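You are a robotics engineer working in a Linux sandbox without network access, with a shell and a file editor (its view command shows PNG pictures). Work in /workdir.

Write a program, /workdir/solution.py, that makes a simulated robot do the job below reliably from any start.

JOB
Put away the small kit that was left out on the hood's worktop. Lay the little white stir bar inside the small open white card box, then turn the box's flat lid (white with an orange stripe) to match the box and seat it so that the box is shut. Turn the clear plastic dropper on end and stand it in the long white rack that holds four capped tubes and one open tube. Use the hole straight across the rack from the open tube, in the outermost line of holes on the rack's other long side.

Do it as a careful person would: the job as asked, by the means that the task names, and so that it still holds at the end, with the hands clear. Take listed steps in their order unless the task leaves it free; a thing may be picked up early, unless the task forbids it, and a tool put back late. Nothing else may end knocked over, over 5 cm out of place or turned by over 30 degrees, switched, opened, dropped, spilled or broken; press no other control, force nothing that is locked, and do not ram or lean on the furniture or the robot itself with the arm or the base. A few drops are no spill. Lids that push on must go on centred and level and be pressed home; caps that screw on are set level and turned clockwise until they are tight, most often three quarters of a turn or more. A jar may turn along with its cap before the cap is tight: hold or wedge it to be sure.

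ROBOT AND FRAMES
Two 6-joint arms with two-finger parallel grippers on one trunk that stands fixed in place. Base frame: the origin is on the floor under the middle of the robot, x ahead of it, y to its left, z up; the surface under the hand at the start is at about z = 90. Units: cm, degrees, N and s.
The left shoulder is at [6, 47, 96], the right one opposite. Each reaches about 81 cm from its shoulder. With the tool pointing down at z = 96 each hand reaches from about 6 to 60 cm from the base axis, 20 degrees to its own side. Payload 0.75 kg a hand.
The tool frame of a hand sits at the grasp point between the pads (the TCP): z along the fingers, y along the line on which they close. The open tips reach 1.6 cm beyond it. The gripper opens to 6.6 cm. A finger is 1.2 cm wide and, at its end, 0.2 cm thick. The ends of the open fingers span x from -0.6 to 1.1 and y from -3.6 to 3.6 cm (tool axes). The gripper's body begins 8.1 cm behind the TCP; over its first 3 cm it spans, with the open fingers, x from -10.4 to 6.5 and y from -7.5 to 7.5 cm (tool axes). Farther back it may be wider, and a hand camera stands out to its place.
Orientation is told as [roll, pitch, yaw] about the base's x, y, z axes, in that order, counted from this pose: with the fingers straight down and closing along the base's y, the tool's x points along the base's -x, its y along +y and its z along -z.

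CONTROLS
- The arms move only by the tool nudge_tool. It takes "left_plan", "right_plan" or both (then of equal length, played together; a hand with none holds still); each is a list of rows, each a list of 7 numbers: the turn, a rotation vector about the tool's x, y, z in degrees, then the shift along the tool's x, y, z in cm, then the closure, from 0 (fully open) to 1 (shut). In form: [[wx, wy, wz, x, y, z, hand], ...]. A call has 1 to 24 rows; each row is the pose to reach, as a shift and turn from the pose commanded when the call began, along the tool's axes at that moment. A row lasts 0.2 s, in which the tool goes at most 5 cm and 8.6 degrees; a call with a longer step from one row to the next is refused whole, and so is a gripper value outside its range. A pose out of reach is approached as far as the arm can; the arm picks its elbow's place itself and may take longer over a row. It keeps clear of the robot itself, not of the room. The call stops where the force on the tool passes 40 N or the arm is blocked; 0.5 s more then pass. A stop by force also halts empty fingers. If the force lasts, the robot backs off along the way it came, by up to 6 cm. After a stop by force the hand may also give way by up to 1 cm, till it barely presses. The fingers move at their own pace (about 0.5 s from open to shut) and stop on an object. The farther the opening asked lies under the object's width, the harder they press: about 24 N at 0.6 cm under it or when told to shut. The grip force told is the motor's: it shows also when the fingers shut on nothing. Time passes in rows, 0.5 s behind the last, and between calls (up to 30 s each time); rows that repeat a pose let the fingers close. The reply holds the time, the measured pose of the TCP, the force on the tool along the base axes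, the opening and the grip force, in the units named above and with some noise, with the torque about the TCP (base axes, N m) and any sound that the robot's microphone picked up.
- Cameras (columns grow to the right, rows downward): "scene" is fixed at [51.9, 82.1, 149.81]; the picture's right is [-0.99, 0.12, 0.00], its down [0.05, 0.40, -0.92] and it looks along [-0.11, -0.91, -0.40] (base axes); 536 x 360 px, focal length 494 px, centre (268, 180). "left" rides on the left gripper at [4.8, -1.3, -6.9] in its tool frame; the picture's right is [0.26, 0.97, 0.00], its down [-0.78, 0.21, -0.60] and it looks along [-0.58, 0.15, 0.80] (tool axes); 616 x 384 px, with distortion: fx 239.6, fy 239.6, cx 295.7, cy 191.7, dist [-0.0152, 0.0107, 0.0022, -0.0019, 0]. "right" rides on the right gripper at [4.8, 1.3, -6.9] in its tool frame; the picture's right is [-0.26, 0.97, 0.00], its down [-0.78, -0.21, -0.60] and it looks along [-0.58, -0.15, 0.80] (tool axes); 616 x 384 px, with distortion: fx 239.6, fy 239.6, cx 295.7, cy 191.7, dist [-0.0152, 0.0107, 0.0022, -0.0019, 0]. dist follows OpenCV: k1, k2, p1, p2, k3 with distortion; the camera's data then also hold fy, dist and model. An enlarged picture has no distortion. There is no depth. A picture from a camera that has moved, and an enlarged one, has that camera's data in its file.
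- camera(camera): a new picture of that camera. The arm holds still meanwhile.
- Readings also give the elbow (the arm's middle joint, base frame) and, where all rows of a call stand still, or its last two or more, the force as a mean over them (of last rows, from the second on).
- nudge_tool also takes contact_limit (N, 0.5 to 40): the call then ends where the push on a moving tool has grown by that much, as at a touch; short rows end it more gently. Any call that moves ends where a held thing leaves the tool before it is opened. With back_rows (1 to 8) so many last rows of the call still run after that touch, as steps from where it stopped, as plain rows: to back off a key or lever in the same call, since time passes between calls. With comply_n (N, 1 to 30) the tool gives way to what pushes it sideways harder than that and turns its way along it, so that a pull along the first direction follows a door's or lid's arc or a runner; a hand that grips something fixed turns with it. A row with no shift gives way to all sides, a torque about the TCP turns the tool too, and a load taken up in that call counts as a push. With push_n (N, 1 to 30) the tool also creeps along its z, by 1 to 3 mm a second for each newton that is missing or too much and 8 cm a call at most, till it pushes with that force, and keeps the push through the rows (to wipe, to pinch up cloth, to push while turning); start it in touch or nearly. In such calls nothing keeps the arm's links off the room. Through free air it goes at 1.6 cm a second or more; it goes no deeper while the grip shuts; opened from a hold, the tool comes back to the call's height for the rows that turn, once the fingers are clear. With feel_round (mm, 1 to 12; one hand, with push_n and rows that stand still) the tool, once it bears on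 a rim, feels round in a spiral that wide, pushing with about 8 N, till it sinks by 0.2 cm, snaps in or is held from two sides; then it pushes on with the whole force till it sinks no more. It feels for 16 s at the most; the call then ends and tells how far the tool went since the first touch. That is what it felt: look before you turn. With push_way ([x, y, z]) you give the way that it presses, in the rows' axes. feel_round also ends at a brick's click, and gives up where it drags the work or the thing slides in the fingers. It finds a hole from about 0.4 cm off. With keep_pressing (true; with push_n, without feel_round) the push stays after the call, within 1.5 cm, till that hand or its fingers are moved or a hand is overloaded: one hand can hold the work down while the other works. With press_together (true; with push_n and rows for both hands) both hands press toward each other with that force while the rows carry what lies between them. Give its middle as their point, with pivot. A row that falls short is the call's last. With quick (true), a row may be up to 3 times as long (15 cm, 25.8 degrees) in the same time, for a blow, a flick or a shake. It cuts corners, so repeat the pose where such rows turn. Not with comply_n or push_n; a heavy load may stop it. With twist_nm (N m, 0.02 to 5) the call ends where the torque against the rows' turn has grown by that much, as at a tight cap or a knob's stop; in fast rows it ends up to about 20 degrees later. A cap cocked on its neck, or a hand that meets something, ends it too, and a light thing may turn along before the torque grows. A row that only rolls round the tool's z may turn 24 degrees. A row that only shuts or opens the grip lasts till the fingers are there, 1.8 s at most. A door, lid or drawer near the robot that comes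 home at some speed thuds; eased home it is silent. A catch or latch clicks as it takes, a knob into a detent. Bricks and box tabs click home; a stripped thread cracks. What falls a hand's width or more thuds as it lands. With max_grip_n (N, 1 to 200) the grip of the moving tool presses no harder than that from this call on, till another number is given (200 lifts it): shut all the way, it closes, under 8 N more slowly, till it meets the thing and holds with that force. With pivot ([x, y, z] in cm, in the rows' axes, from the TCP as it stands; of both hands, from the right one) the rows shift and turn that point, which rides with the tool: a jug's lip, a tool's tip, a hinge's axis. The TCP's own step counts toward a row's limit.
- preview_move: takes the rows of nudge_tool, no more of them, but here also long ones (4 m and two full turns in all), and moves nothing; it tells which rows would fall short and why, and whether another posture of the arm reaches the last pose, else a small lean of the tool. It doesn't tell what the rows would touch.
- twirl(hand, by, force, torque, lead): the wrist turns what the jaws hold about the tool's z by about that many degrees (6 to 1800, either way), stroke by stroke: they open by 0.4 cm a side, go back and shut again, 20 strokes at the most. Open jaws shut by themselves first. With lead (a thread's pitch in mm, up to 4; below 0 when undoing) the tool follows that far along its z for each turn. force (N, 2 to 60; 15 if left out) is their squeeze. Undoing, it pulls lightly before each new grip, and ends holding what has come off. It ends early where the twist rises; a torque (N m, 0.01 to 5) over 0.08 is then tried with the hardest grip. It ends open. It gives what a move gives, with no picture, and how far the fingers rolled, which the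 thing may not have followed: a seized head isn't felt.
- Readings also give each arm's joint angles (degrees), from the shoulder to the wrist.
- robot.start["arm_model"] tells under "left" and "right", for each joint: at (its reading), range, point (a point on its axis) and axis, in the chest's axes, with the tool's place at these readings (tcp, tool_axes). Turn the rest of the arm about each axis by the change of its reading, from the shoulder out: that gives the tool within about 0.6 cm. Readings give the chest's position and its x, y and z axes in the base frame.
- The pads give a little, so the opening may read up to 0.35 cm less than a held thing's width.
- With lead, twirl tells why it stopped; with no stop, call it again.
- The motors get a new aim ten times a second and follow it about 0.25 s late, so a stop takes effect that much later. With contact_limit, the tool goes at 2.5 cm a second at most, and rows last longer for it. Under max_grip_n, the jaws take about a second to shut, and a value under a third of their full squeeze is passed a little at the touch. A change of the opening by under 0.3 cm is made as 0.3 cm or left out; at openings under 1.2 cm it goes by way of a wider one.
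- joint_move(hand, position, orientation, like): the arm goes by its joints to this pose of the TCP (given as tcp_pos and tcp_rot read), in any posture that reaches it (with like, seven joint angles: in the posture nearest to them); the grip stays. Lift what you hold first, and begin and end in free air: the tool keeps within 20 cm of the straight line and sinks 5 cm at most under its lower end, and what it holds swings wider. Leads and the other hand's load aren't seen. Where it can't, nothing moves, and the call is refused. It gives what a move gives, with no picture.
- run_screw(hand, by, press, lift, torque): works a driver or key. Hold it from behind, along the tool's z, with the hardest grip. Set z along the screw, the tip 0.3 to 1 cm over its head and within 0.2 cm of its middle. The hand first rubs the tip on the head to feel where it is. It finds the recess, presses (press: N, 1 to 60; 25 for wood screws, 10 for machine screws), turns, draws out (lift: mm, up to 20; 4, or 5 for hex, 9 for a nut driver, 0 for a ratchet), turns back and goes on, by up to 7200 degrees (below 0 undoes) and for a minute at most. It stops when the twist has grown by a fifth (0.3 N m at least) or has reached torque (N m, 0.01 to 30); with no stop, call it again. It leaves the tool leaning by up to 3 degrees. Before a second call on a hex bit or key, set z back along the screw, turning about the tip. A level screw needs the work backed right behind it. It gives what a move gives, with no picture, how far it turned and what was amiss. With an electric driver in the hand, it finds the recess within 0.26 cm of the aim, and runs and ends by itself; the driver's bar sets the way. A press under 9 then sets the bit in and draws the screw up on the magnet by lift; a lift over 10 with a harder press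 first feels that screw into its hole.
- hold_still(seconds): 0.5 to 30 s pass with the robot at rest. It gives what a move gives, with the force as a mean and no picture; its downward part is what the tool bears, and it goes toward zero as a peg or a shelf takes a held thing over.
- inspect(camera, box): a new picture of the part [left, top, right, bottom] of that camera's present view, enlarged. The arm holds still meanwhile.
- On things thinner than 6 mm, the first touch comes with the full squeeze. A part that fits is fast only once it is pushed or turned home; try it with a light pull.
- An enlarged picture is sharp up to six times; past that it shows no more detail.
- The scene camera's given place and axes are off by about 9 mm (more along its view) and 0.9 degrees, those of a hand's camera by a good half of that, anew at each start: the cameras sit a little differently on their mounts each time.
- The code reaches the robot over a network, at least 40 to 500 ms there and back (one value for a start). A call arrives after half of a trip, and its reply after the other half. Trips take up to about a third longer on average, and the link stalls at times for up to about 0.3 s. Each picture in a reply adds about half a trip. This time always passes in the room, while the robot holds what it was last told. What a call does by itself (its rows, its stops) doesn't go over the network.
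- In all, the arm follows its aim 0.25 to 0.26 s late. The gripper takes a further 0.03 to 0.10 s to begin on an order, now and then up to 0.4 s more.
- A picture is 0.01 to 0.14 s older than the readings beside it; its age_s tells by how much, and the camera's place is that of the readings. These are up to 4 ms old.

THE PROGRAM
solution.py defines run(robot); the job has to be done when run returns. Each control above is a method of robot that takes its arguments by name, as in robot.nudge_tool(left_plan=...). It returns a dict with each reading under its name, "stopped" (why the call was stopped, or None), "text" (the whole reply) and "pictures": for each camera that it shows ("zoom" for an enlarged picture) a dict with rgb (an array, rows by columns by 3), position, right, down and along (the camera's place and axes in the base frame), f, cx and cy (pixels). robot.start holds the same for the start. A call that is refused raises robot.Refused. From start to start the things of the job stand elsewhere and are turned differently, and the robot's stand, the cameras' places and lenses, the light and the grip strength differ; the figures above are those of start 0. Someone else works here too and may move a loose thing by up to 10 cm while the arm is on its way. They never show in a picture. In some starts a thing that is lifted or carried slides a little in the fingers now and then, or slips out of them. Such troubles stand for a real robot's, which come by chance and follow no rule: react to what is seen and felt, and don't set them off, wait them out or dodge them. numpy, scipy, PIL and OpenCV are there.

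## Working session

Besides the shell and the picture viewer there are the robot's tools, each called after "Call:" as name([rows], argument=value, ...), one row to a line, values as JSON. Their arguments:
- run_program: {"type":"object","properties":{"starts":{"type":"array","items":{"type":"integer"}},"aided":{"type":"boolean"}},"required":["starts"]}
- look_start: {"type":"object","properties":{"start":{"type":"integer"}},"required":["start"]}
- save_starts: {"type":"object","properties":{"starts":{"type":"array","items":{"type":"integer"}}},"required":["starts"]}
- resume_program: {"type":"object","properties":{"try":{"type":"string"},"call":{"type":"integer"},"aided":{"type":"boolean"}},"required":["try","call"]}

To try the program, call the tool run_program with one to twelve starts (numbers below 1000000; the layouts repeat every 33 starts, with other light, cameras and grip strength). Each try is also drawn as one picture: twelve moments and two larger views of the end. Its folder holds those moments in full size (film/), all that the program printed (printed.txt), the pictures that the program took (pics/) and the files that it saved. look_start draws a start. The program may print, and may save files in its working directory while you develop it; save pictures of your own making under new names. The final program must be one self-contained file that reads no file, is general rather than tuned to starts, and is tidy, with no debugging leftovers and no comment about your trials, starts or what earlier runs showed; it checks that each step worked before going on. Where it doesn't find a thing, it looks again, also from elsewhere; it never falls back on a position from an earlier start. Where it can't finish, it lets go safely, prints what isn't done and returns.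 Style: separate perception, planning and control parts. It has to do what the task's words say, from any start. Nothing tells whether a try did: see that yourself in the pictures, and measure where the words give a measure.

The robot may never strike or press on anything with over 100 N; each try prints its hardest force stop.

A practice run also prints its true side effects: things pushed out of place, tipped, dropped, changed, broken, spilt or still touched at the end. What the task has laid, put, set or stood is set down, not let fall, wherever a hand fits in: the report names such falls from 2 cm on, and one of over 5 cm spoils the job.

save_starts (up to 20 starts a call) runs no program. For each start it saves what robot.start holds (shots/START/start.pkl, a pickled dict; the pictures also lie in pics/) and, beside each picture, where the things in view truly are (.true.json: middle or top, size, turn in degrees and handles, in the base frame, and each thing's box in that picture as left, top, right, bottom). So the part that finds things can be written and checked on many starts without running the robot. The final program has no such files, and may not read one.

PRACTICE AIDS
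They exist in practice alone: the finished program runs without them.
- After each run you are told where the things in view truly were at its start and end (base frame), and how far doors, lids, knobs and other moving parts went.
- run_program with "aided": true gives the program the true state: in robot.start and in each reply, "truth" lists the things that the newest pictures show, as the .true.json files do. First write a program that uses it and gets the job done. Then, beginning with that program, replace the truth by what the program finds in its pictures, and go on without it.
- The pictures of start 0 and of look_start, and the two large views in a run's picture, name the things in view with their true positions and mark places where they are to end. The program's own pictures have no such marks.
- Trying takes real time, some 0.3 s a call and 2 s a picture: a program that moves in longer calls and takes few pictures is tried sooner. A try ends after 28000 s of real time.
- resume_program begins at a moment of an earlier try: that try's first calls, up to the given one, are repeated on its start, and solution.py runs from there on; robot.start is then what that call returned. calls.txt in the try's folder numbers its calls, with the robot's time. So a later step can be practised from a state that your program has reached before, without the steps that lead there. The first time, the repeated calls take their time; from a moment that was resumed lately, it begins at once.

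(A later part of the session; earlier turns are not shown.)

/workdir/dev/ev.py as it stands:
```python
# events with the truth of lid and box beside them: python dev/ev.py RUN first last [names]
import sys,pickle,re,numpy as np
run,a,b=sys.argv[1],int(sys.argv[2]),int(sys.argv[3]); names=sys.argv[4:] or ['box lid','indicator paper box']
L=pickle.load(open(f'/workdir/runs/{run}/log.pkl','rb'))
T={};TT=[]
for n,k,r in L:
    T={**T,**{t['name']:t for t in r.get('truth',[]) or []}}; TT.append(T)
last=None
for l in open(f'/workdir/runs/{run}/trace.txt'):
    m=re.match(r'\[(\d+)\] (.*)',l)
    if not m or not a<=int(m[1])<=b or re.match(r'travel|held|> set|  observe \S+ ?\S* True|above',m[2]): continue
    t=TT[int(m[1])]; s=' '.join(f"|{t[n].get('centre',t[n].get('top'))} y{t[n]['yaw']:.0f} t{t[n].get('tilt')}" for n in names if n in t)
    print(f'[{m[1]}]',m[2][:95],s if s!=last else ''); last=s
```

View /workdir/tmp/a.png

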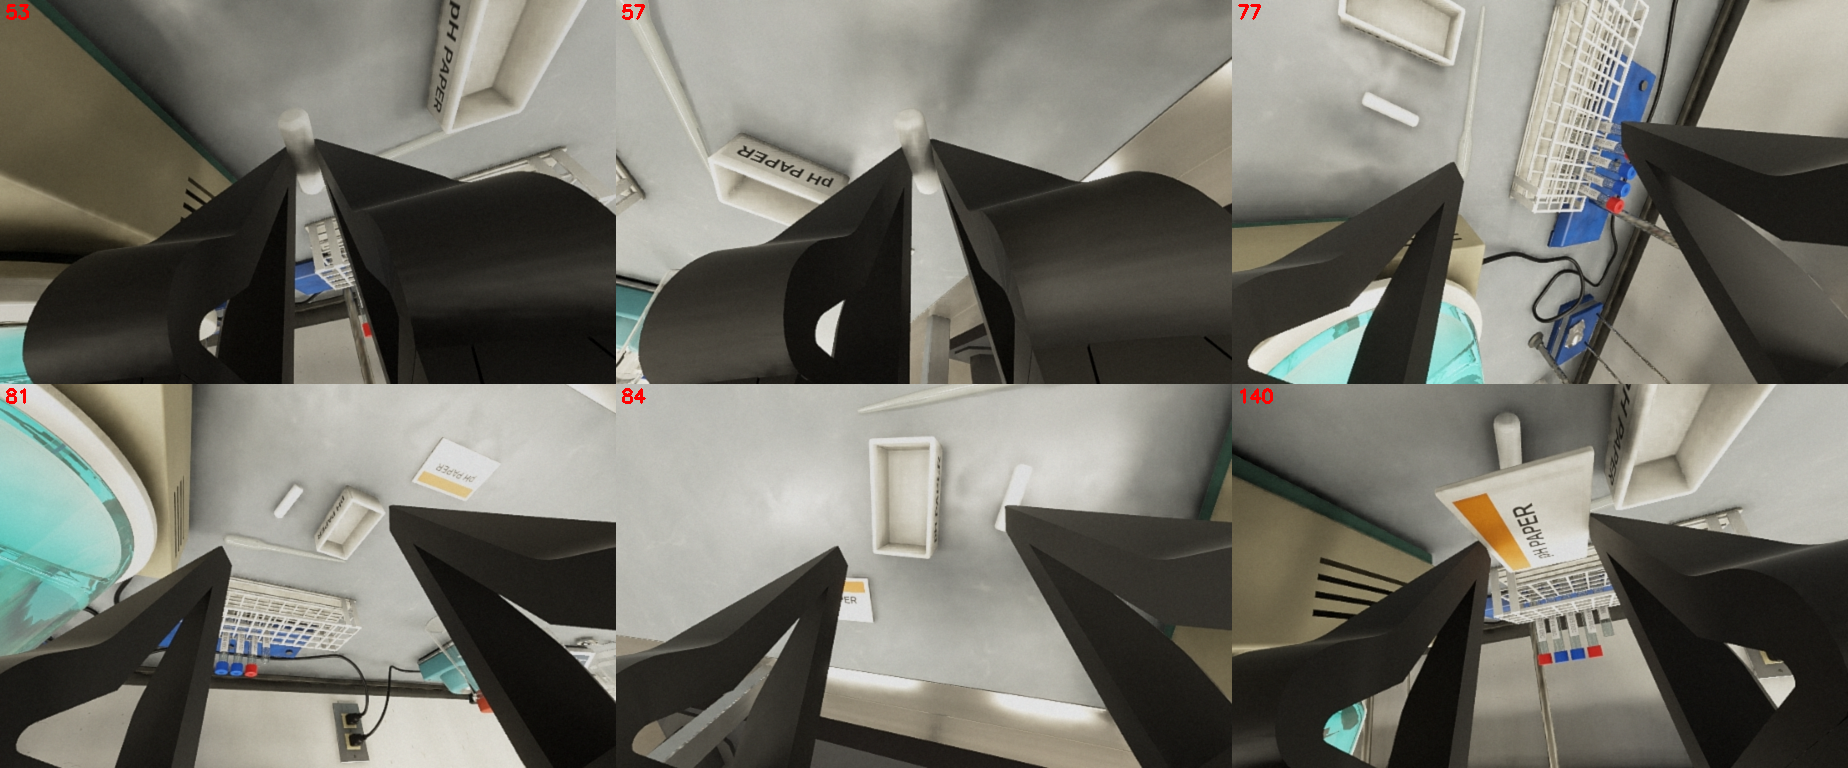

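```bash
cd /workdir; sed -i 's/travel|held|> set/travel|> set/; s/|above//' dev/ev.py; python dev/ev.py 027_start19 100 128 | cut -c1-200; echo; python dev/ev.py 027_start21 150 235 | grep -v world | cut -c1-200; echo;  python dev/ev.py 027_start27 130 240 | cut -c1-200; echo; python dev/ev.py 027_start24 135 156 | cut -c1-200
```

```text
[104] held [-0.01  0.    0.02 -0.26  0.02 -0.03] [0.71 0.71] |[37.5, -15.0, 94.3] y-62 t5 |[37.4, -14.8, 91.4] y118 t0
[106]   observe box False missing [] 
[109] above [-0.01  0.03 -0.58 -0.11  0.28 -0.12] |[37.6, -15.1, 93.2] y-61 t5 |[37.4, -14.8, 91.4] y118 t1
[112] touch 0.18 [-0.07 -0.07 -0.18 -0.33  0.26 -0.12] |[37.7, -15.0, 92.8] y-62 t1 |[37.5, -14.8, 91.3] y118 t0
[112] > press_home ndarray 
[113] pressed [-0.1  -0.22  0.49 -1.02  0.65  0.09] 4.16 12.9 |[37.7, -14.9, 92.8] y-62 t0 |[37.5, -14.7, 91.4] y118 t0
[116] held [-0.34  0.01 -0.4  -0.05 -0.56 -0.25] [0.6 0.6] |[37.6, -15.2, 94.1] y-62 t1 |[37.5, -14.7, 91.4] y118 t0
[118] rim 0.5621609 |[40.1, -15.1, 94.1] y-61 t1 |[37.5, -14.7, 91.4] y118 t0
[125] > let_go OnBox ndarray |[37.6, -15.1, 92.8] y-61 t1 |[37.4, -14.7, 91.4] y118 t1
[127]   world.put lid [ 38.04 -15.59  92.7 ] -61.88 |[37.6, -15.1, 92.9] y-61 t0 |[37.4, -14.7, 91.4] y118 t0
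[128] > study lid 

[150] Trying again: the lid has left the fingers. |[55.7, -7.4, 92.8] y174 t0 |[56.1, -7.9, 91.3] y-5 t0
[157] fallen 0.74 [55.63 -6.74 92.7 ] 1.66 
[157] > pick lid OnBox 
[171] touch -0.26 [-0.01  0.06  0.26 -0.07  0.04 -0.09] 
[172] width 4.12 |[55.6, -7.5, 92.9] y174 t1 |[56.1, -7.6, 91.3] y-7 t0
[174] held [-0.13 -0.02 -0.01  0.13  0.13  0.61] [0.57 0.57] |[55.6, -7.5, 94.4] y174 t1 |[56.1, -7.6, 91.3] y-7 t0
[180] above [ 0.01 -0.05 -0.78 -0.26  0.25  0.09] |[55.9, -7.9, 93.6] y175 t1 |[56.2, -7.7, 91.3] y-7 t0
[183] touch 0.73 [-0.11 -0.23 -0.73 -0.69  1.   -0.15] |[56.0, -7.7, 93.6] y175 t2 |[56.3, -7.6, 91.5] y-7 t5
[183] > press_home ndarray 
[184] pressed [-0.16 -0.35  0.04 -1.37  1.28  0.08] 4.12 13.4 |[56.1, -7.5, 93.5] y175 t2 |[56.3, -7.5, 91.6] y-7 t8
[187] held [-0.04 -0.01  0.03 -0.18 -0.37  0.11] [0.59 0.59] |[56.0, -8.1, 94.1] y175 t0 |[56.3, -7.8, 91.3] y-7 t0
[189] rim 0.460637 |[56.0, -10.5, 93.8] y175 t1 |[56.3, -7.8, 91.3] y-7 t0
[194] > let_go OnBox ndarray |[56.1, -7.8, 93.6] y175 t1 |[56.4, -7.7, 91.4] y-7 t2
[197] > study lid 
[201] > pick dropper OnTable 
[219] touch 0.17 [-0.09 -0.06 -0.17 -0.06  0.25 -0.09] 
[220] width 0.64 
[222] held [-0.    0.07 -0.    0.    0.   -6.8 ] [0.2  0.32] 
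[226] above [ 0.02 -0.04 -0.49  0.01 -0.18  0.05] 
[229] touch 0.21 [-0.08 -0.09 -0.21 -0.27  0.2   0.24] 
[230] > let_go OnTable ndarray 
[233] > pick dropper InRack 

[133] touch -0.11 [-0.   -0.07  0.11  0.    0.17 -0.27] |[40.4, -3.3, 92.8] y-143 t0 |[40.7, -3.6, 91.3] y-143 t0
[134] width 4.12 |[40.5, -3.4, 93.1] y-143 t3 |[40.5, -3.3, 91.4] y-143 t2
[136] held [-0.06  0.   -0.21 -0.61 -0.79  0.3 ] [0.59 0.45] |[40.4, -3.4, 94.5] y-143 t3 |[40.4, -3.4, 91.3] y-143 t0
[142] above [-0.02 -0.07 -0.72 -0.15  0.3  -0.12] |[40.7, -3.6, 93.6] y-143 t2 |[40.4, -3.4, 91.3] y-143 t0
[145] touch 0.67 [-0.03 -0.25 -0.67 -0.83  0.58 -0.  ] |[40.7, -3.4, 93.5] y-143 t3 |[40.5, -3.3, 91.4] y-143 t2
[145] > press_home ndarray 
[146] pressed [-0.02 -0.35  0.02 -1.44  0.77  0.11] 4.12 12.6 |[40.7, -3.3, 93.5] y-143 t3 |[40.5, -3.2, 91.4] y-143 t4
[149] held [-0.01 -0.01  0.02 -0.55 -0.22 -0.12] [0.6  0.56] |[40.7, -3.7, 94.1] y-143 t3 |[40.5, -3.2, 91.3] y-143 t0
[151] rim None |[40.6, -1.5, 93.9] y-143 t3 |[40.5, -3.2, 91.3] y-143 t0
[153] rim 0.899814 |[42.3, -3.6, 93.9] y-143 t3 |[40.6, -3.3, 91.3] y-143 t0
[153] Trying again: the lid has not taken hold. 
[157] held [ 0.01  0.01 -0.04 -0.39  0.3   0.15] [0.59 0.59] |[44.4, -8.4, 94.9] y-143 t2 |[40.6, -3.3, 91.3] y-143 t0
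[161] held [ 0.   -0.   -0.   -0.23  0.07 -0.05] [0.58 0.58] |[40.7, -3.4, 94.4] y-143 t2 |[40.6, -3.3, 91.3] y-143 t0
[163]   observe box False missing [] 
[169] above [-0.1  -0.16 -0.8  -0.43  0.31  0.  ] |[40.8, -3.4, 93.6] y-143 t1 |[40.7, -3.4, 91.3] y-144 t0
[172] touch 0.71 [-0.04 -0.41 -0.71 -1.24  0.6  -0.21] |[40.7, -3.2, 93.6] y-143 t2 |[40.7, -3.2, 91.5] y-144 t5
[172] > press_home ndarray 
[173] pressed [-0.08 -0.47  0.02 -1.55  0.88 -0.16] 4.12 12.6 |[40.7, -3.1, 93.6] y-143 t2 |[40.7, -3.1, 91.5] y-144 t6
[176] held [-0.   -0.    0.   -0.17  0.05  0.04] [0.6  0.56] |[40.8, -3.5, 94.2] y-143 t1 |[40.8, -3.2, 91.3] y-144 t0
[178] rim None |[40.7, -1.3, 94.1] y-143 t2 |[40.8, -3.2, 91.3] y-144 t0
[180] rim 0.8832121 |[42.7, -4.7, 94.3] y-143 t2 |[40.8, -3.2, 91.3] y-144 t0
[180] Trying again: the lid has not taken hold. 
[184] held [-0.   -0.    0.01 -0.14 -0.15 -0.09] [0.59 0.59] |[44.4, -10.7, 96.5] y-143 t1 |[40.8, -3.2, 91.3] y-144 t0
[188] held [ 0.01  0.   -0.01 -0.07  0.17  0.05] [0.6  0.57] |[40.6, -3.4, 94.4] y-143 t1 |[40.8, -3.2, 91.3] y-144 t0
[190]   observe box False missing [] 
[196] above [ 0.01 -0.07 -0.75 -0.27  0.2  -0.04] |[40.7, -3.5, 93.6] y-143 t1 |[40.8, -3.3, 91.3] y-144 t0
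[199] touch 0.7 [-0.02 -0.13 -0.7  -1.06  0.63 -0.06] |[40.7, -3.4, 93.6] y-143 t1 |[40.9, -3.2, 91.3] y-144 t1
[199] > press_home ndarray 
[200] pressed [-0.05 -0.14  0.01 -1.43  1.    0.09] 4.12 12.3 |[40.7, -3.4, 93.6] y-143 t2 |[40.9, -3.2, 91.3] y-144 t0
[203] held [ 0.04  0.03 -0.1   0.03  1.11  0.58] [0.6 0.6] |[40.7, -3.8, 94.1] y-143 t1 |[40.9, -3.3, 91.3] y-144 t0
[205] rim None |[40.6, -1.3, 94.0] y-143 t1 |[40.9, -3.3, 91.3] y-144 t0
[207] rim None |[42.7, -4.8, 94.2] y-143 t1 |[40.9, -3.3, 91.3] y-144 t0
[209] rim 0.9002854 |[42.4, -3.6, 94.2] y-143 t1 |[40.9, -3.3, 91.3] y-144 t0
[209] Trying again: the lid has not taken hold. 
[213] held [-0.03 -0.03  0.09 -0.05 -0.97 -0.57] [0.6 0.6] |[43.7, -10.1, 91.8] y-149 t1 |[40.9, -3.3, 91.3] y-144 t0
[217] above [-0.03  0.02 -0.81  0.1   0.11 -0.2 ] |[43.7, -10.0, 91.0] y-150 t1 |[40.9, -3.3, 91.3] y-144 t0
[220] touch 0.76 [-0.09 -0.03 -0.76 -0.44  0.24 -0.68] |[43.8, -10.0, 91.0] y-149 t1 |[40.9, -3.3, 91.3] y-144 t0
[221] > let_go OnTable ndarray 
[223]   world.put lid [ 43.34 -10.41  90.  ] -150.0 |[43.9, -10.1, 90.1] y-149 t0 |[40.9, -3.3, 91.3] y-144 t0
[224] > pick lid OnBox 
[239] touch -0.02 [ 0.04  0.06  0.02 -0.08 -0.08  0.04] 
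[240] width 4.14 |[44.0, -10.3, 90.2] y-149 t0 |[40.9, -3.3, 91.3] y-144 t0

[136] held [-0.   -0.    0.01  0.13 -0.05 -0.  ] [0.65 0.65] |[41.8, -7.2, 96.4] y-100 t1 |[49.8, -8.7, 91.3] y-100 t0
[140] held [ 0.37  0.03 -0.24 -0.06 -3.13 -0.72] [0.48 0.65] |[49.8, -8.7, 94.4] y-100 t1 |[49.8, -8.7, 91.3] y-100 t0
[142]   observe box False missing [] 
[144] above [ 0.05 -0.01 -0.41 -0.05 -0.2   0.04] |[49.9, -8.3, 93.1] y-101 t4 |[49.8, -8.7, 91.3] y-100 t0
[148] touch 0.06 [-0.1  -0.06 -0.06 -0.3   0.46 -0.1 ] |[50.0, -8.2, 92.8] y-100 t0 |[49.9, -8.7, 91.3] y-100 t0
[148] > press_home ndarray 
[149] pressed [-0.14 -0.15  0.04 -1.11  0.95  0.09] 4.14 12.3 |[50.1, -8.1, 92.8] y-101 t0 |[49.9, -8.6, 91.3] y-100 t0
[152] held [-0.38 -0.02  0.2   0.12  0.87  0.61] [0.54 0.54] |[50.0, -8.2, 93.6] y-100 t1 |[49.9, -8.6, 91.3] y-100 t0
[154] rim 0.8825707 |[47.9, -7.1, 93.3] y-100 t2 |[49.9, -8.6, 91.3] y-100 t0
[154] Trying again: the lid has not taken hold. 
```

```bash
cd /workdir; ls; ls src dev; wc -l src/*; ls runs 2>/dev/null | tail -5
```

```text
dev
pics
runs
shots
solution.py
src
start0
tmp
dev:
__pycache__
aimed.py
an1.py
an2.py
an3.py
an4.py
an5.py
build.py
common.py
devrun.py
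ed.py
ev.py
exp_head.py
fing.py
fing2.py
geo1.py
hand.py
inject.py
kin0.py
lib.py
lp.py
map.py
mm.py
model.py
mont.py
ovl.py
rep.py
replay.py
rob.py
scenecal.py
sfm.py
summ.py
t1.py
t10.py
t11.py
t12.py
t13.py
t14.py
t15.py
t16.py
t17.py
t18.py
t19.py
t2.py
t20.py
t21.py
t22.py
t23.py
t24.py
t25.py
t26.py
t27.py
t28.py
t29.py
t3.py
t4.py
t5.py
t6.py
t7.py
t8.py
t9.py
tab.py
tail.py
tip.py
tr.py
v1.py
viz.py

src:
p0_head.py
p1_geometry.py
p2_picture.py
p3_shapes.py
p4_world.py
p5_planning.py
p6_control.py
p7_job.py
    15 src/p0_head.py
   153 src/p1_geometry.py
   235 src/p2_picture.py
   512 src/p3_shapes.py
   290 src/p4_world.py
   471 src/p5_planning.py
   199 src/p6_control.py
   460 src/p7_job.py
  2335 total
027_start29
027_start3
027_start30
027_start31
027_start32
```

```bash
cd /workdir; cat src/p7_job.py
```

```text
# ----------------------------------------------------------------------------------------------
# The job: looking, picking, placing and checking
# ----------------------------------------------------------------------------------------------

class Load(NamedTuple):
    """A thing in the fingers: its pose in the tool's frame, and the opening that it keeps."""
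    shape: Shape
    pose: np.ndarray
    width: float


class Job:
    PATIENCE = 14

    def __init__(self, robot):
        self.pictures = {name: Picture(data) for name, data in robot.start["pictures"].items()}
        self.arms = {side: Arm(robot, self.first_estimate(robot.start, side)) for side in ("left", "right")}
        self.robot, self.looks, self.box_moves = robot, [], []
        self.misses = self.setbacks = 0
        self.arm = self.cameras = self.world = self.planner = self.load = None

    def first_estimate(self, start, side):
        picture = self.pictures[side]
        estimate = Estimate(Kinematics(start, side), inverse(read_pose(start, side)) @ picture.told,
                            self.pictures["scene"].told)
        estimate.fingers = trace_fingers(picture, estimate.mount(), FULL_OPENING, search=True)
        estimate.solve()
        return estimate

    def find_hood(self):
        """Find the hood in the first pictures, or else with the arms drawn back out of the way."""
        hood = Hood.find(list(self.pictures.values()), 3.0)
        for fold in (HALF_FOLDED, FOLDED):
            if hood is None:
                for arm in self.arms.values():
                    arm.follow([[arm.joints[0], *fold, arm.joints[5]]])
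                cameras = [Cameras(self.robot, arm.estimate) for arm in self.arms.values()]
                hood = Hood.find([cameras[0].scene()] + [camera.hand() for camera in cameras], 3.0)
        if hood is None:
            raise Missing("the hood's hotplate was not found")
        return hood

    def prepare(self):
        """Choose the arm that is nearer to the work, and fold the other one away."""
        for arm in self.arms.values():
            arm.synchronise()
        hood = self.find_hood()
        idle, busy = ("right", "left") if hood.area()[:, 1].mean() > 25 else ("left", "right")
        self.arm, self.world = self.arms[idle], World(self.arms[idle].estimate, hood)
        self.fold()
        self.arm, self.world = self.arms[busy], World(self.arms[busy].estimate, hood)
        self.cameras = Cameras(self.robot, self.arm.estimate)
        self.planner = Planner(self.arm.kinematics, self.world)

    def survey(self):
        """Find all the things, and look at them closely enough to learn the arm's errors."""
        self.find(*self.world.missing)
        for shape in (RACK, RACK, DROPPER, LID, BOX):
            self.study(shape)

    # Moving

    def space(self, empty_opening=None):
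        kinematics, solids = self.arm.kinematics, self.world.solids()
        if self.load is None:
            return Space(kinematics, solids, empty_opening or self.arm.opening)
        return Space(kinematics, solids, self.arm.opening, apply(self.load.pose, self.load.shape.cloud()))

    def travel(self, posture):
        space, here = self.space(), self.arm.joints
        low = space.low_route(here, posture) if self.load else None
        way = space.route(here, posture) if low is None else low
        if way is None:
            raise Trouble("no free way was found")
        print("travel", "low" if low is not None else len(way))
        self.arm.follow(way[1:], pace=1.8 if self.load else 2.5, corners=low is None)

    def go(self, tool):
        self.travel(self.arm.kinematics.solve(tool))

    def fold(self):
        waist, *_, roll = self.arm.joints
        self.travel(np.array([waist, *FOLDED, np.clip(roll, -90, 90)]))

    # Looking

    def lens(self):
        """The hand camera as it sits on the tool."""
        lens = copy.copy(self.pictures[self.arm.side])
        lens.pose, lens.free = self.arm.estimate.mount(), np.ones_like(lens.free)
        return lens

    def unloaded(self, picture):
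        """The picture without the part that shows the load."""
        if self.load is None:
            return picture
        return picture.without([solid.cloud(1.2) for solid in
                                self.load.shape.solids(self.arm.tool @ self.load.pose)])

    def observe(self, shape):
        """Update the world from where the hand is, and tell whether the thing was seen."""
        picture = self.cameras.hand()
        seen = self.world.follow(self.unloaded(picture))
        if shape in self.world.stays:
            enlarged = self.cameras.closer(picture, apply(self.world.pose(shape), shape.corners()))
            seen += self.world.follow(self.unloaded(enlarged), [shape]) if enlarged else []
        return shape in seen

    def face(self, points, distance):
        """Bring the hand camera to a fresh view of the points."""
        posture = plan_look(self.space(FULL_OPENING), self.lens(), points, self.arm.joints, distance,
                            self.looks[-6:])
        self.looks.append(posture)
        self.travel(posture)
        if self.load is None:
            self.arm.grip(FULL_OPENING)

    def study(self, shape):
        self.find(shape)
        self.face(apply(self.world.pose(shape), shape.corners()), 20.0 if shape is RACK else 17.0)
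        return self.observe(shape)

    def scan(self, patches, distance):
        """Look at these patches of the worktop, and take up missing things that show there."""
        world, pictures = self.world, []
        for points in patches:
            self.face(points, distance)
            pictures.append(self.unloaded(self.cameras.hand()))
            world.follow(pictures[-1])
        world.search(pictures, [LID, RACK, BOX])
        if world.hood.doubt:
            world.hood = Hood.find([world.estimate.aim(p) for p in pictures], 0.0, world.hood.pose) or world.hood
        world.search(pictures)

    def find(self, *needed):
        """Look for missing things near their last places, then all over, until the needed are found."""
        world = self.world
        for shape in list(world.missing):
            if shape in world.last_seen and shape in world.missing:
                around = apply(world.last_seen.pop(shape), grid([-6, 0, 6], [-6, 0, 6], [0]))
                self.scan([around, around], 20.0)
        for _ in range(3):
            if set(needed) & set(world.missing):
                self.scan(world.hood.patches(with_rack=RACK in world.missing), 24.0)
        for shape in set(needed) & set(world.missing):
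            raise Missing(f"the {shape.name} was not found")

    def box_is_filled(self):
        for _ in range(2):
            if self.study(BOX) and BOX.content(self.cameras.hand(), self.world.pose(BOX)) > 0.5:
                return True
        return False

    def watch_load(self, just_lifted=False):
        """Check that the load is still held, and measure how it sits in the fingers."""
        shape, held, width = self.load
        if self.arm.opening < 0.5 * width:
            raise Trouble(f"the {shape.name} has left the fingers")
        if shape is LID or (shape is DROPPER and just_lifted):
            picture = self.cameras.hand()
            picture.pose = self.arm.estimate.mount()
            measure = trace_held_lid if shape is LID else trace_held_dropper
            self.load = Load(shape, measure(picture, held), width)

    # Picking and placing

    def near_to_pick(self, shape, place):
        """Bring the fingers over the thing, with a last look at it, and return the grip to use."""
        arm, world = self.arm, self.world
        for _ in range(5):
            self.find(shape, place.host)
            lying, (_, grip) = world.pose(shape), self.planner.transfer(shape, place, arm.joints)
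            if grip is None or world.askew(shape):
                raise Trouble(f"no grip takes the {shape.name} to its place")
            back = -APPROACH * downward(lying @ grip)
            arm.grip(FULL_OPENING if shape in (LID, BOX) else 4.0)
            self.travel(plan_hover(self.space(), self.lens(), apply(lying, shape.corners()),
                                   shifted(lying @ grip, back), arm.tool))
            if not self.observe(shape) and shape in world.stays:
                world.lose(shape, lying)
            if world.still(shape, lying):
                arm.grip(GRASPS[shape].opening)
                self.go(shifted(world.pose(shape) @ grip, back))
                self.observe(shape)
                if world.still(shape, lying):
                    return grip
        raise Trouble(f"the {shape.name} could not be seen from close by")

    def pick(self, shape, place):
        """Take the thing with a grip that suits its place; tell whether it lay on the box."""
        self.misses += 1
        arm, world, grasp, grip = self.arm, self.world, GRASPS[shape], self.near_to_pick(shape, place)
        lying, aboard = world.pose(shape), world.aboard(shape)
        goal, way = lying @ grip, downward(lying @ grip)
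        for height in (1.8, 0.7) if grasp.on_worktop else (1.8, 0.0):
            self.lower(shifted(goal, -height * way), TIPS)
        height = arm.touch(goal, way, beyond=0.3 if aboard else 1.0) if grasp.on_worktop else 0.0
        print("touch", height, arm.miss(goal))
        if height > 0.6:
            raise Trouble(f"the fingers met something above the {shape.name}")
        world.handled.add(shape)
        arm.grip(0.0, grasp.force)
        print("width", arm.opening)
        if arm.opening > grasp.widths[1]:
            arm.relax()
            arm.grip(0.0)
            print("Width again", arm.opening)
        if not grasp.widths[0] < arm.opening < grasp.widths[1]:
            arm.grip(grasp.opening)
            world.lose(shape, lying)
            raise Trouble(f"the fingers missed the {shape.name}")
        held = inverse(arm.tool) @ shifted(lying, 0.0 if aboard else height * UP)
        self.load, self.misses = Load(shape, centred(held, apply(grip, TIPS)), arm.opening), 0
        world.remove(shape)
        arm.line(shifted(goal, -(1.2 if aboard else grasp.lift) * way), learn=False)
        self.watch_load(just_lifted=True)
        return aboard

    def lower(self, goal, point):
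        """Go down to a tool pose through what should be free air."""
        self.arm.line(goal, learn=False)
        if self.arm.miss(goal, point)[2] < -0.7:
            raise Trouble("the hand was held up on its way down")
        self.arm.settle(goal, point=point)

    def aim_load(self, place, keep=None):
        _, goal = self.planner.placing(self.load.shape, place, inverse(self.load.pose), self.arm.joints, keep)
        if goal is None:
            raise Trouble(f"the {self.load.shape.name} cannot be brought to its place as it is held")
        return goal

    def near_to_place(self, place):
        """Carry the load over its place, with a last look at both, and return the tool's goal."""
        world, host = self.world, place.host
        if host is None:
            self.go(shifted(self.aim_load(place), place.rise * UP))
            self.watch_load()
            return self.aim_load(place, self.arm.tool)
        for _ in range(5):
            self.find(host)
            standing, goal = world.pose(host), self.aim_load(place)
            self.travel(plan_hover(self.space(), self.lens(), place.landmarks(world),
                                   shifted(goal, place.rise * UP), self.arm.tool))
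            self.watch_load()
            if not self.observe(host) and host in world.stays:
                self.study(host)
            if world.still(host, standing):
                goal = self.aim_load(place, goal)
                self.go(shifted(goal, place.rise * UP))
                self.watch_load()
                self.observe(host)
                if world.still(host, standing):
                    return self.aim_load(place, goal)
        raise Trouble(f"the {host.name} keeps moving")

    def set_down(self, place, there=False):
        """Carry the load to its place, unless it is there, and lower it; the pose at which it bears."""
        arm = self.arm
        goal = self.aim_load(place, arm.tool) if there else self.near_to_place(place)
        point = apply(self.load.pose, self.load.shape.lead)
        for height in place.steps:
            self.lower(shifted(goal, height * UP), point)
        print("above", arm.miss(goal, point))
        if place.sidestep(self.world).any():
            goal = shifted(goal, place.sidestep(self.world))
            arm.line(shifted(goal, place.steps[-1] * UP), pace=0.2, learn=False)
        height = arm.touch(goal, -UP, point) if place.bears else 0.0
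        print("touch", height, arm.miss(goal, point))
        return shifted(goal, height * UP)

    def let_go(self, place, seated):
        """Open the fingers gently and back off."""
        arm, (shape, held, width) = self.arm, self.load
        for opening in (width + 0.4, width + place.release):
            arm.grip(opening)
        self.load, resting = None, place.resting(self.world, seated @ held)
        if resting is not None:
            self.world.put(shape, resting)
        arm.line(shifted(arm.tool, place.retreat(arm.tool)), learn=False)

    def put(self, place):
        seated = self.set_down(place)
        if place.bears:
            self.arm.relax()
        self.let_go(place, seated)

    def press_home(self, seated):
        """Press the lid home and try it with a light pull: the box has to come along."""
        arm, box, point = self.arm, self.world.pose(BOX), self.load.pose[:3, 3]
        arm.line(shifted(seated, -1.4 * UP), pace=0.3, learn=False)
        print("pressed", arm.miss(seated, point), arm.opening, arm.reading[arm.side + "_grip_force"])
        arm.relax()
        arm.line(shifted(seated, 0.8 * UP), learn=False)
        self.watch_load()
        for aside in self.planner.trial_pulls(self.lens(), seated, self.load.pose)[:3]:
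            arm.line(aside)
            vote = BOX.rim_vote(self.unloaded(self.cameras.hand()), box)
            print("rim", vote)
            if vote is not None:
                break
        if vote is not None and vote > 0.58:
            raise Trouble("the lid has not taken hold")
        arm.line(shifted(seated, 0.7 * UP))
        arm.touch(seated, -UP, point)
        arm.relax()

    def lay_down(self):
        """Put the load on a free part of the worktop close by."""
        shape, here = self.load.shape, levelled(self.arm.tool @ self.load.pose)
        spots, costs = self.planner.free_spots(shape)
        if self.planner.gap(shape, here) > 0.3:
            spots, costs = np.r_[spots, [here]], np.r_[costs, 0.0]
        self.put(OnTable(shape, spots, costs + abs(difference(spots, here)) @ [0.2, 0.2, 0, 0, 0, 0.02]))

    def recover(self):
        """Get back into free air after a trouble, and keep a load only if it is worth another try."""
        arm, load = self.arm, self.load
        if load and arm.opening < 0.5 * load.width:
            self.world.lose(load.shape, arm.tool @ load.pose)
            self.load = load = None
        arm.rise(7.0 if load and load.shape is DROPPER else 2.5)
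        self.setbacks = self.setbacks + 1 if load else 0
        if load and (load.shape in (BOX, DROPPER) or self.setbacks > 2):
            self.lay_down()

    # The three steps

    def make_room(self, steps):
        """Shift the box a little if it lies too awkwardly for the steps to come."""
        world = self.world
        self.find(BOX, *(shape for shape, _ in steps))
        if world.askew(LID) or world.aboard(LID):
            return
        before = world.pose(BOX)
        home = displaced(before, -sum(self.box_moves, np.zeros(6)))
        place = self.planner.box_shift(home, steps, self.arm.joints) if len(self.box_moves) < 3 else None
        if place:
            self.box_moves.append(np.zeros(6))
            self.pick(BOX, place)
            self.put(place)
            self.study(BOX)
            self.box_moves[-1] = difference(world.pose(BOX), before)

    def free_lid(self):
        """Draw the lid to a better spot if it leans on something or is hard to get at."""
        arm, world = self.arm, self.world
        awkward = (world.askew(LID) or self.misses > 1
                   or self.planner.transfer(LID, OnBox(), arm.joints)[0] > 12 or FORCE_DRAG())
        drag = self.planner.lid_drag(arm.joints) if awkward else None
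        if drag is not None:
            print("Drag", drag[1][:3, 3] - drag[0][:3, 3])
            (start, end), lying, self.misses = drag, world.pose(LID), 0
            arm.grip(0.0, GRASPS[LID].force)
            self.go(shifted(start, APPROACH * UP))
            world.handled.add(LID)
            world.lose(LID, shifted(lying, (end - start)[:3, 3] / 2))
            self.lower(shifted(start, 0.8 * UP), TIPS)
            print("touch", arm.touch(start, -UP))
            arm.wipe(start, end, 0.5 + tilt(lying) / 80)
            print("wiped", arm.miss(end))
            arm.rise(APPROACH)

    def lay_bar(self):
        world = self.world
        if self.load is None:
            if BAR in world.handled and BAR in world.missing and self.box_is_filled():
                return world.remove(BAR)
            self.make_room([(BAR, InBox()), (LID, OnBox())])
            self.pick(BAR, InBox())
        self.put(InBox())
        if not self.box_is_filled():
            world.lose(BAR, self.arm.tool)
            raise Trouble("the stir bar is not in the box")

    def seat_lid(self):
        world, there = self.world, False
        if self.load is None:
            self.find(LID, BOX)
            if not world.aboard(LID):
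                self.free_lid()
            self.make_room([(LID, OnBox())])
            there = self.pick(LID, OnBox())
        seated = self.set_down(OnBox(), there)
        self.press_home(seated)
        self.let_go(OnBox(), seated)
        self.study(LID)
        self.find(LID)
        if not world.aboard(LID):
            raise Trouble("the lid does not lie on the box")
        world.remove(BOX)

    def stand_dropper(self):
        place = InRack()
        if self.load is None:
            for _ in range(4):
                if RACK in self.world.missing or self.world.open_tube() is None:
                    self.study(RACK)
            self.find(DROPPER)
            cost, _ = self.planner.transfer(DROPPER, place, self.arm.joints)
            stopover = self.planner.stopover(DROPPER, place, self.arm.joints) if cost > 4 else None
            if stopover and self.planner.transfer(DROPPER, stopover, self.arm.joints)[0] + 1 < cost:
                self.pick(DROPPER, stopover)
                self.put(stopover)
            self.pick(DROPPER, place)
        self.let_go(place, self.set_down(place))
        hole = self.world.hole()
        self.world.extras.append(Solid(pose(None, hole), (0, 0, 15.5), (1.0, 2.5), 0.5))
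        self.arm.grip(FULL_OPENING)
        self.cameras.hand()
        back = shifted(self.arm.tool, -3 * self.arm.tool[:3, 2])
        for side in (-3, 3):
            try:
                self.go(shifted(back, side * back[:3, 1]))
                self.cameras.hand()
            except Trouble as e:
                print("dev", e)
        for _ in range(2):
            points = hole + grid([-3, 3], [-3, 3], [5, 15])
            self.face(points, 18.0)
            self.cameras.hand()

    def withdraw(self):
        """Put down what is still held, and take the arm out of the way."""
        if self.load:
            self.lay_down()
        self.fold()

    def attempt(self, step):
        """Do a step, and try again after a trouble as long as there is patience left."""
        patience = self.PATIENCE
        while True:
            try:
                if patience < self.PATIENCE and self.arm:
                    self.recover()
                return step()
            except Trouble as trouble:
                patience -= self.PATIENCE / 2 if isinstance(trouble, Missing) else 1
                if patience <= 0:
                    raise
                print(f"Trying again: {trouble}.")


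def run(robot):
    job = Job(robot)
    steps = [("laying the stir bar in the box", job.lay_bar),
             ("shutting the box with its lid", job.seat_lid),
             ("standing the dropper in the rack", job.stand_dropper)]
    try:
        job.attempt(job.prepare)
        job.attempt(job.survey)
        while steps:
            job.attempt(steps[0][1])
            del steps[0]
    except Trouble as trouble:
        print(f"Giving up, as {trouble}. Not done: {', '.join(name for name, _ in steps)}.")
    try:
        if job.arm:
            job.attempt(job.withdraw)
    except Trouble as trouble:
        print(f"The arm could not be taken out of the way, as {trouble}.")
```

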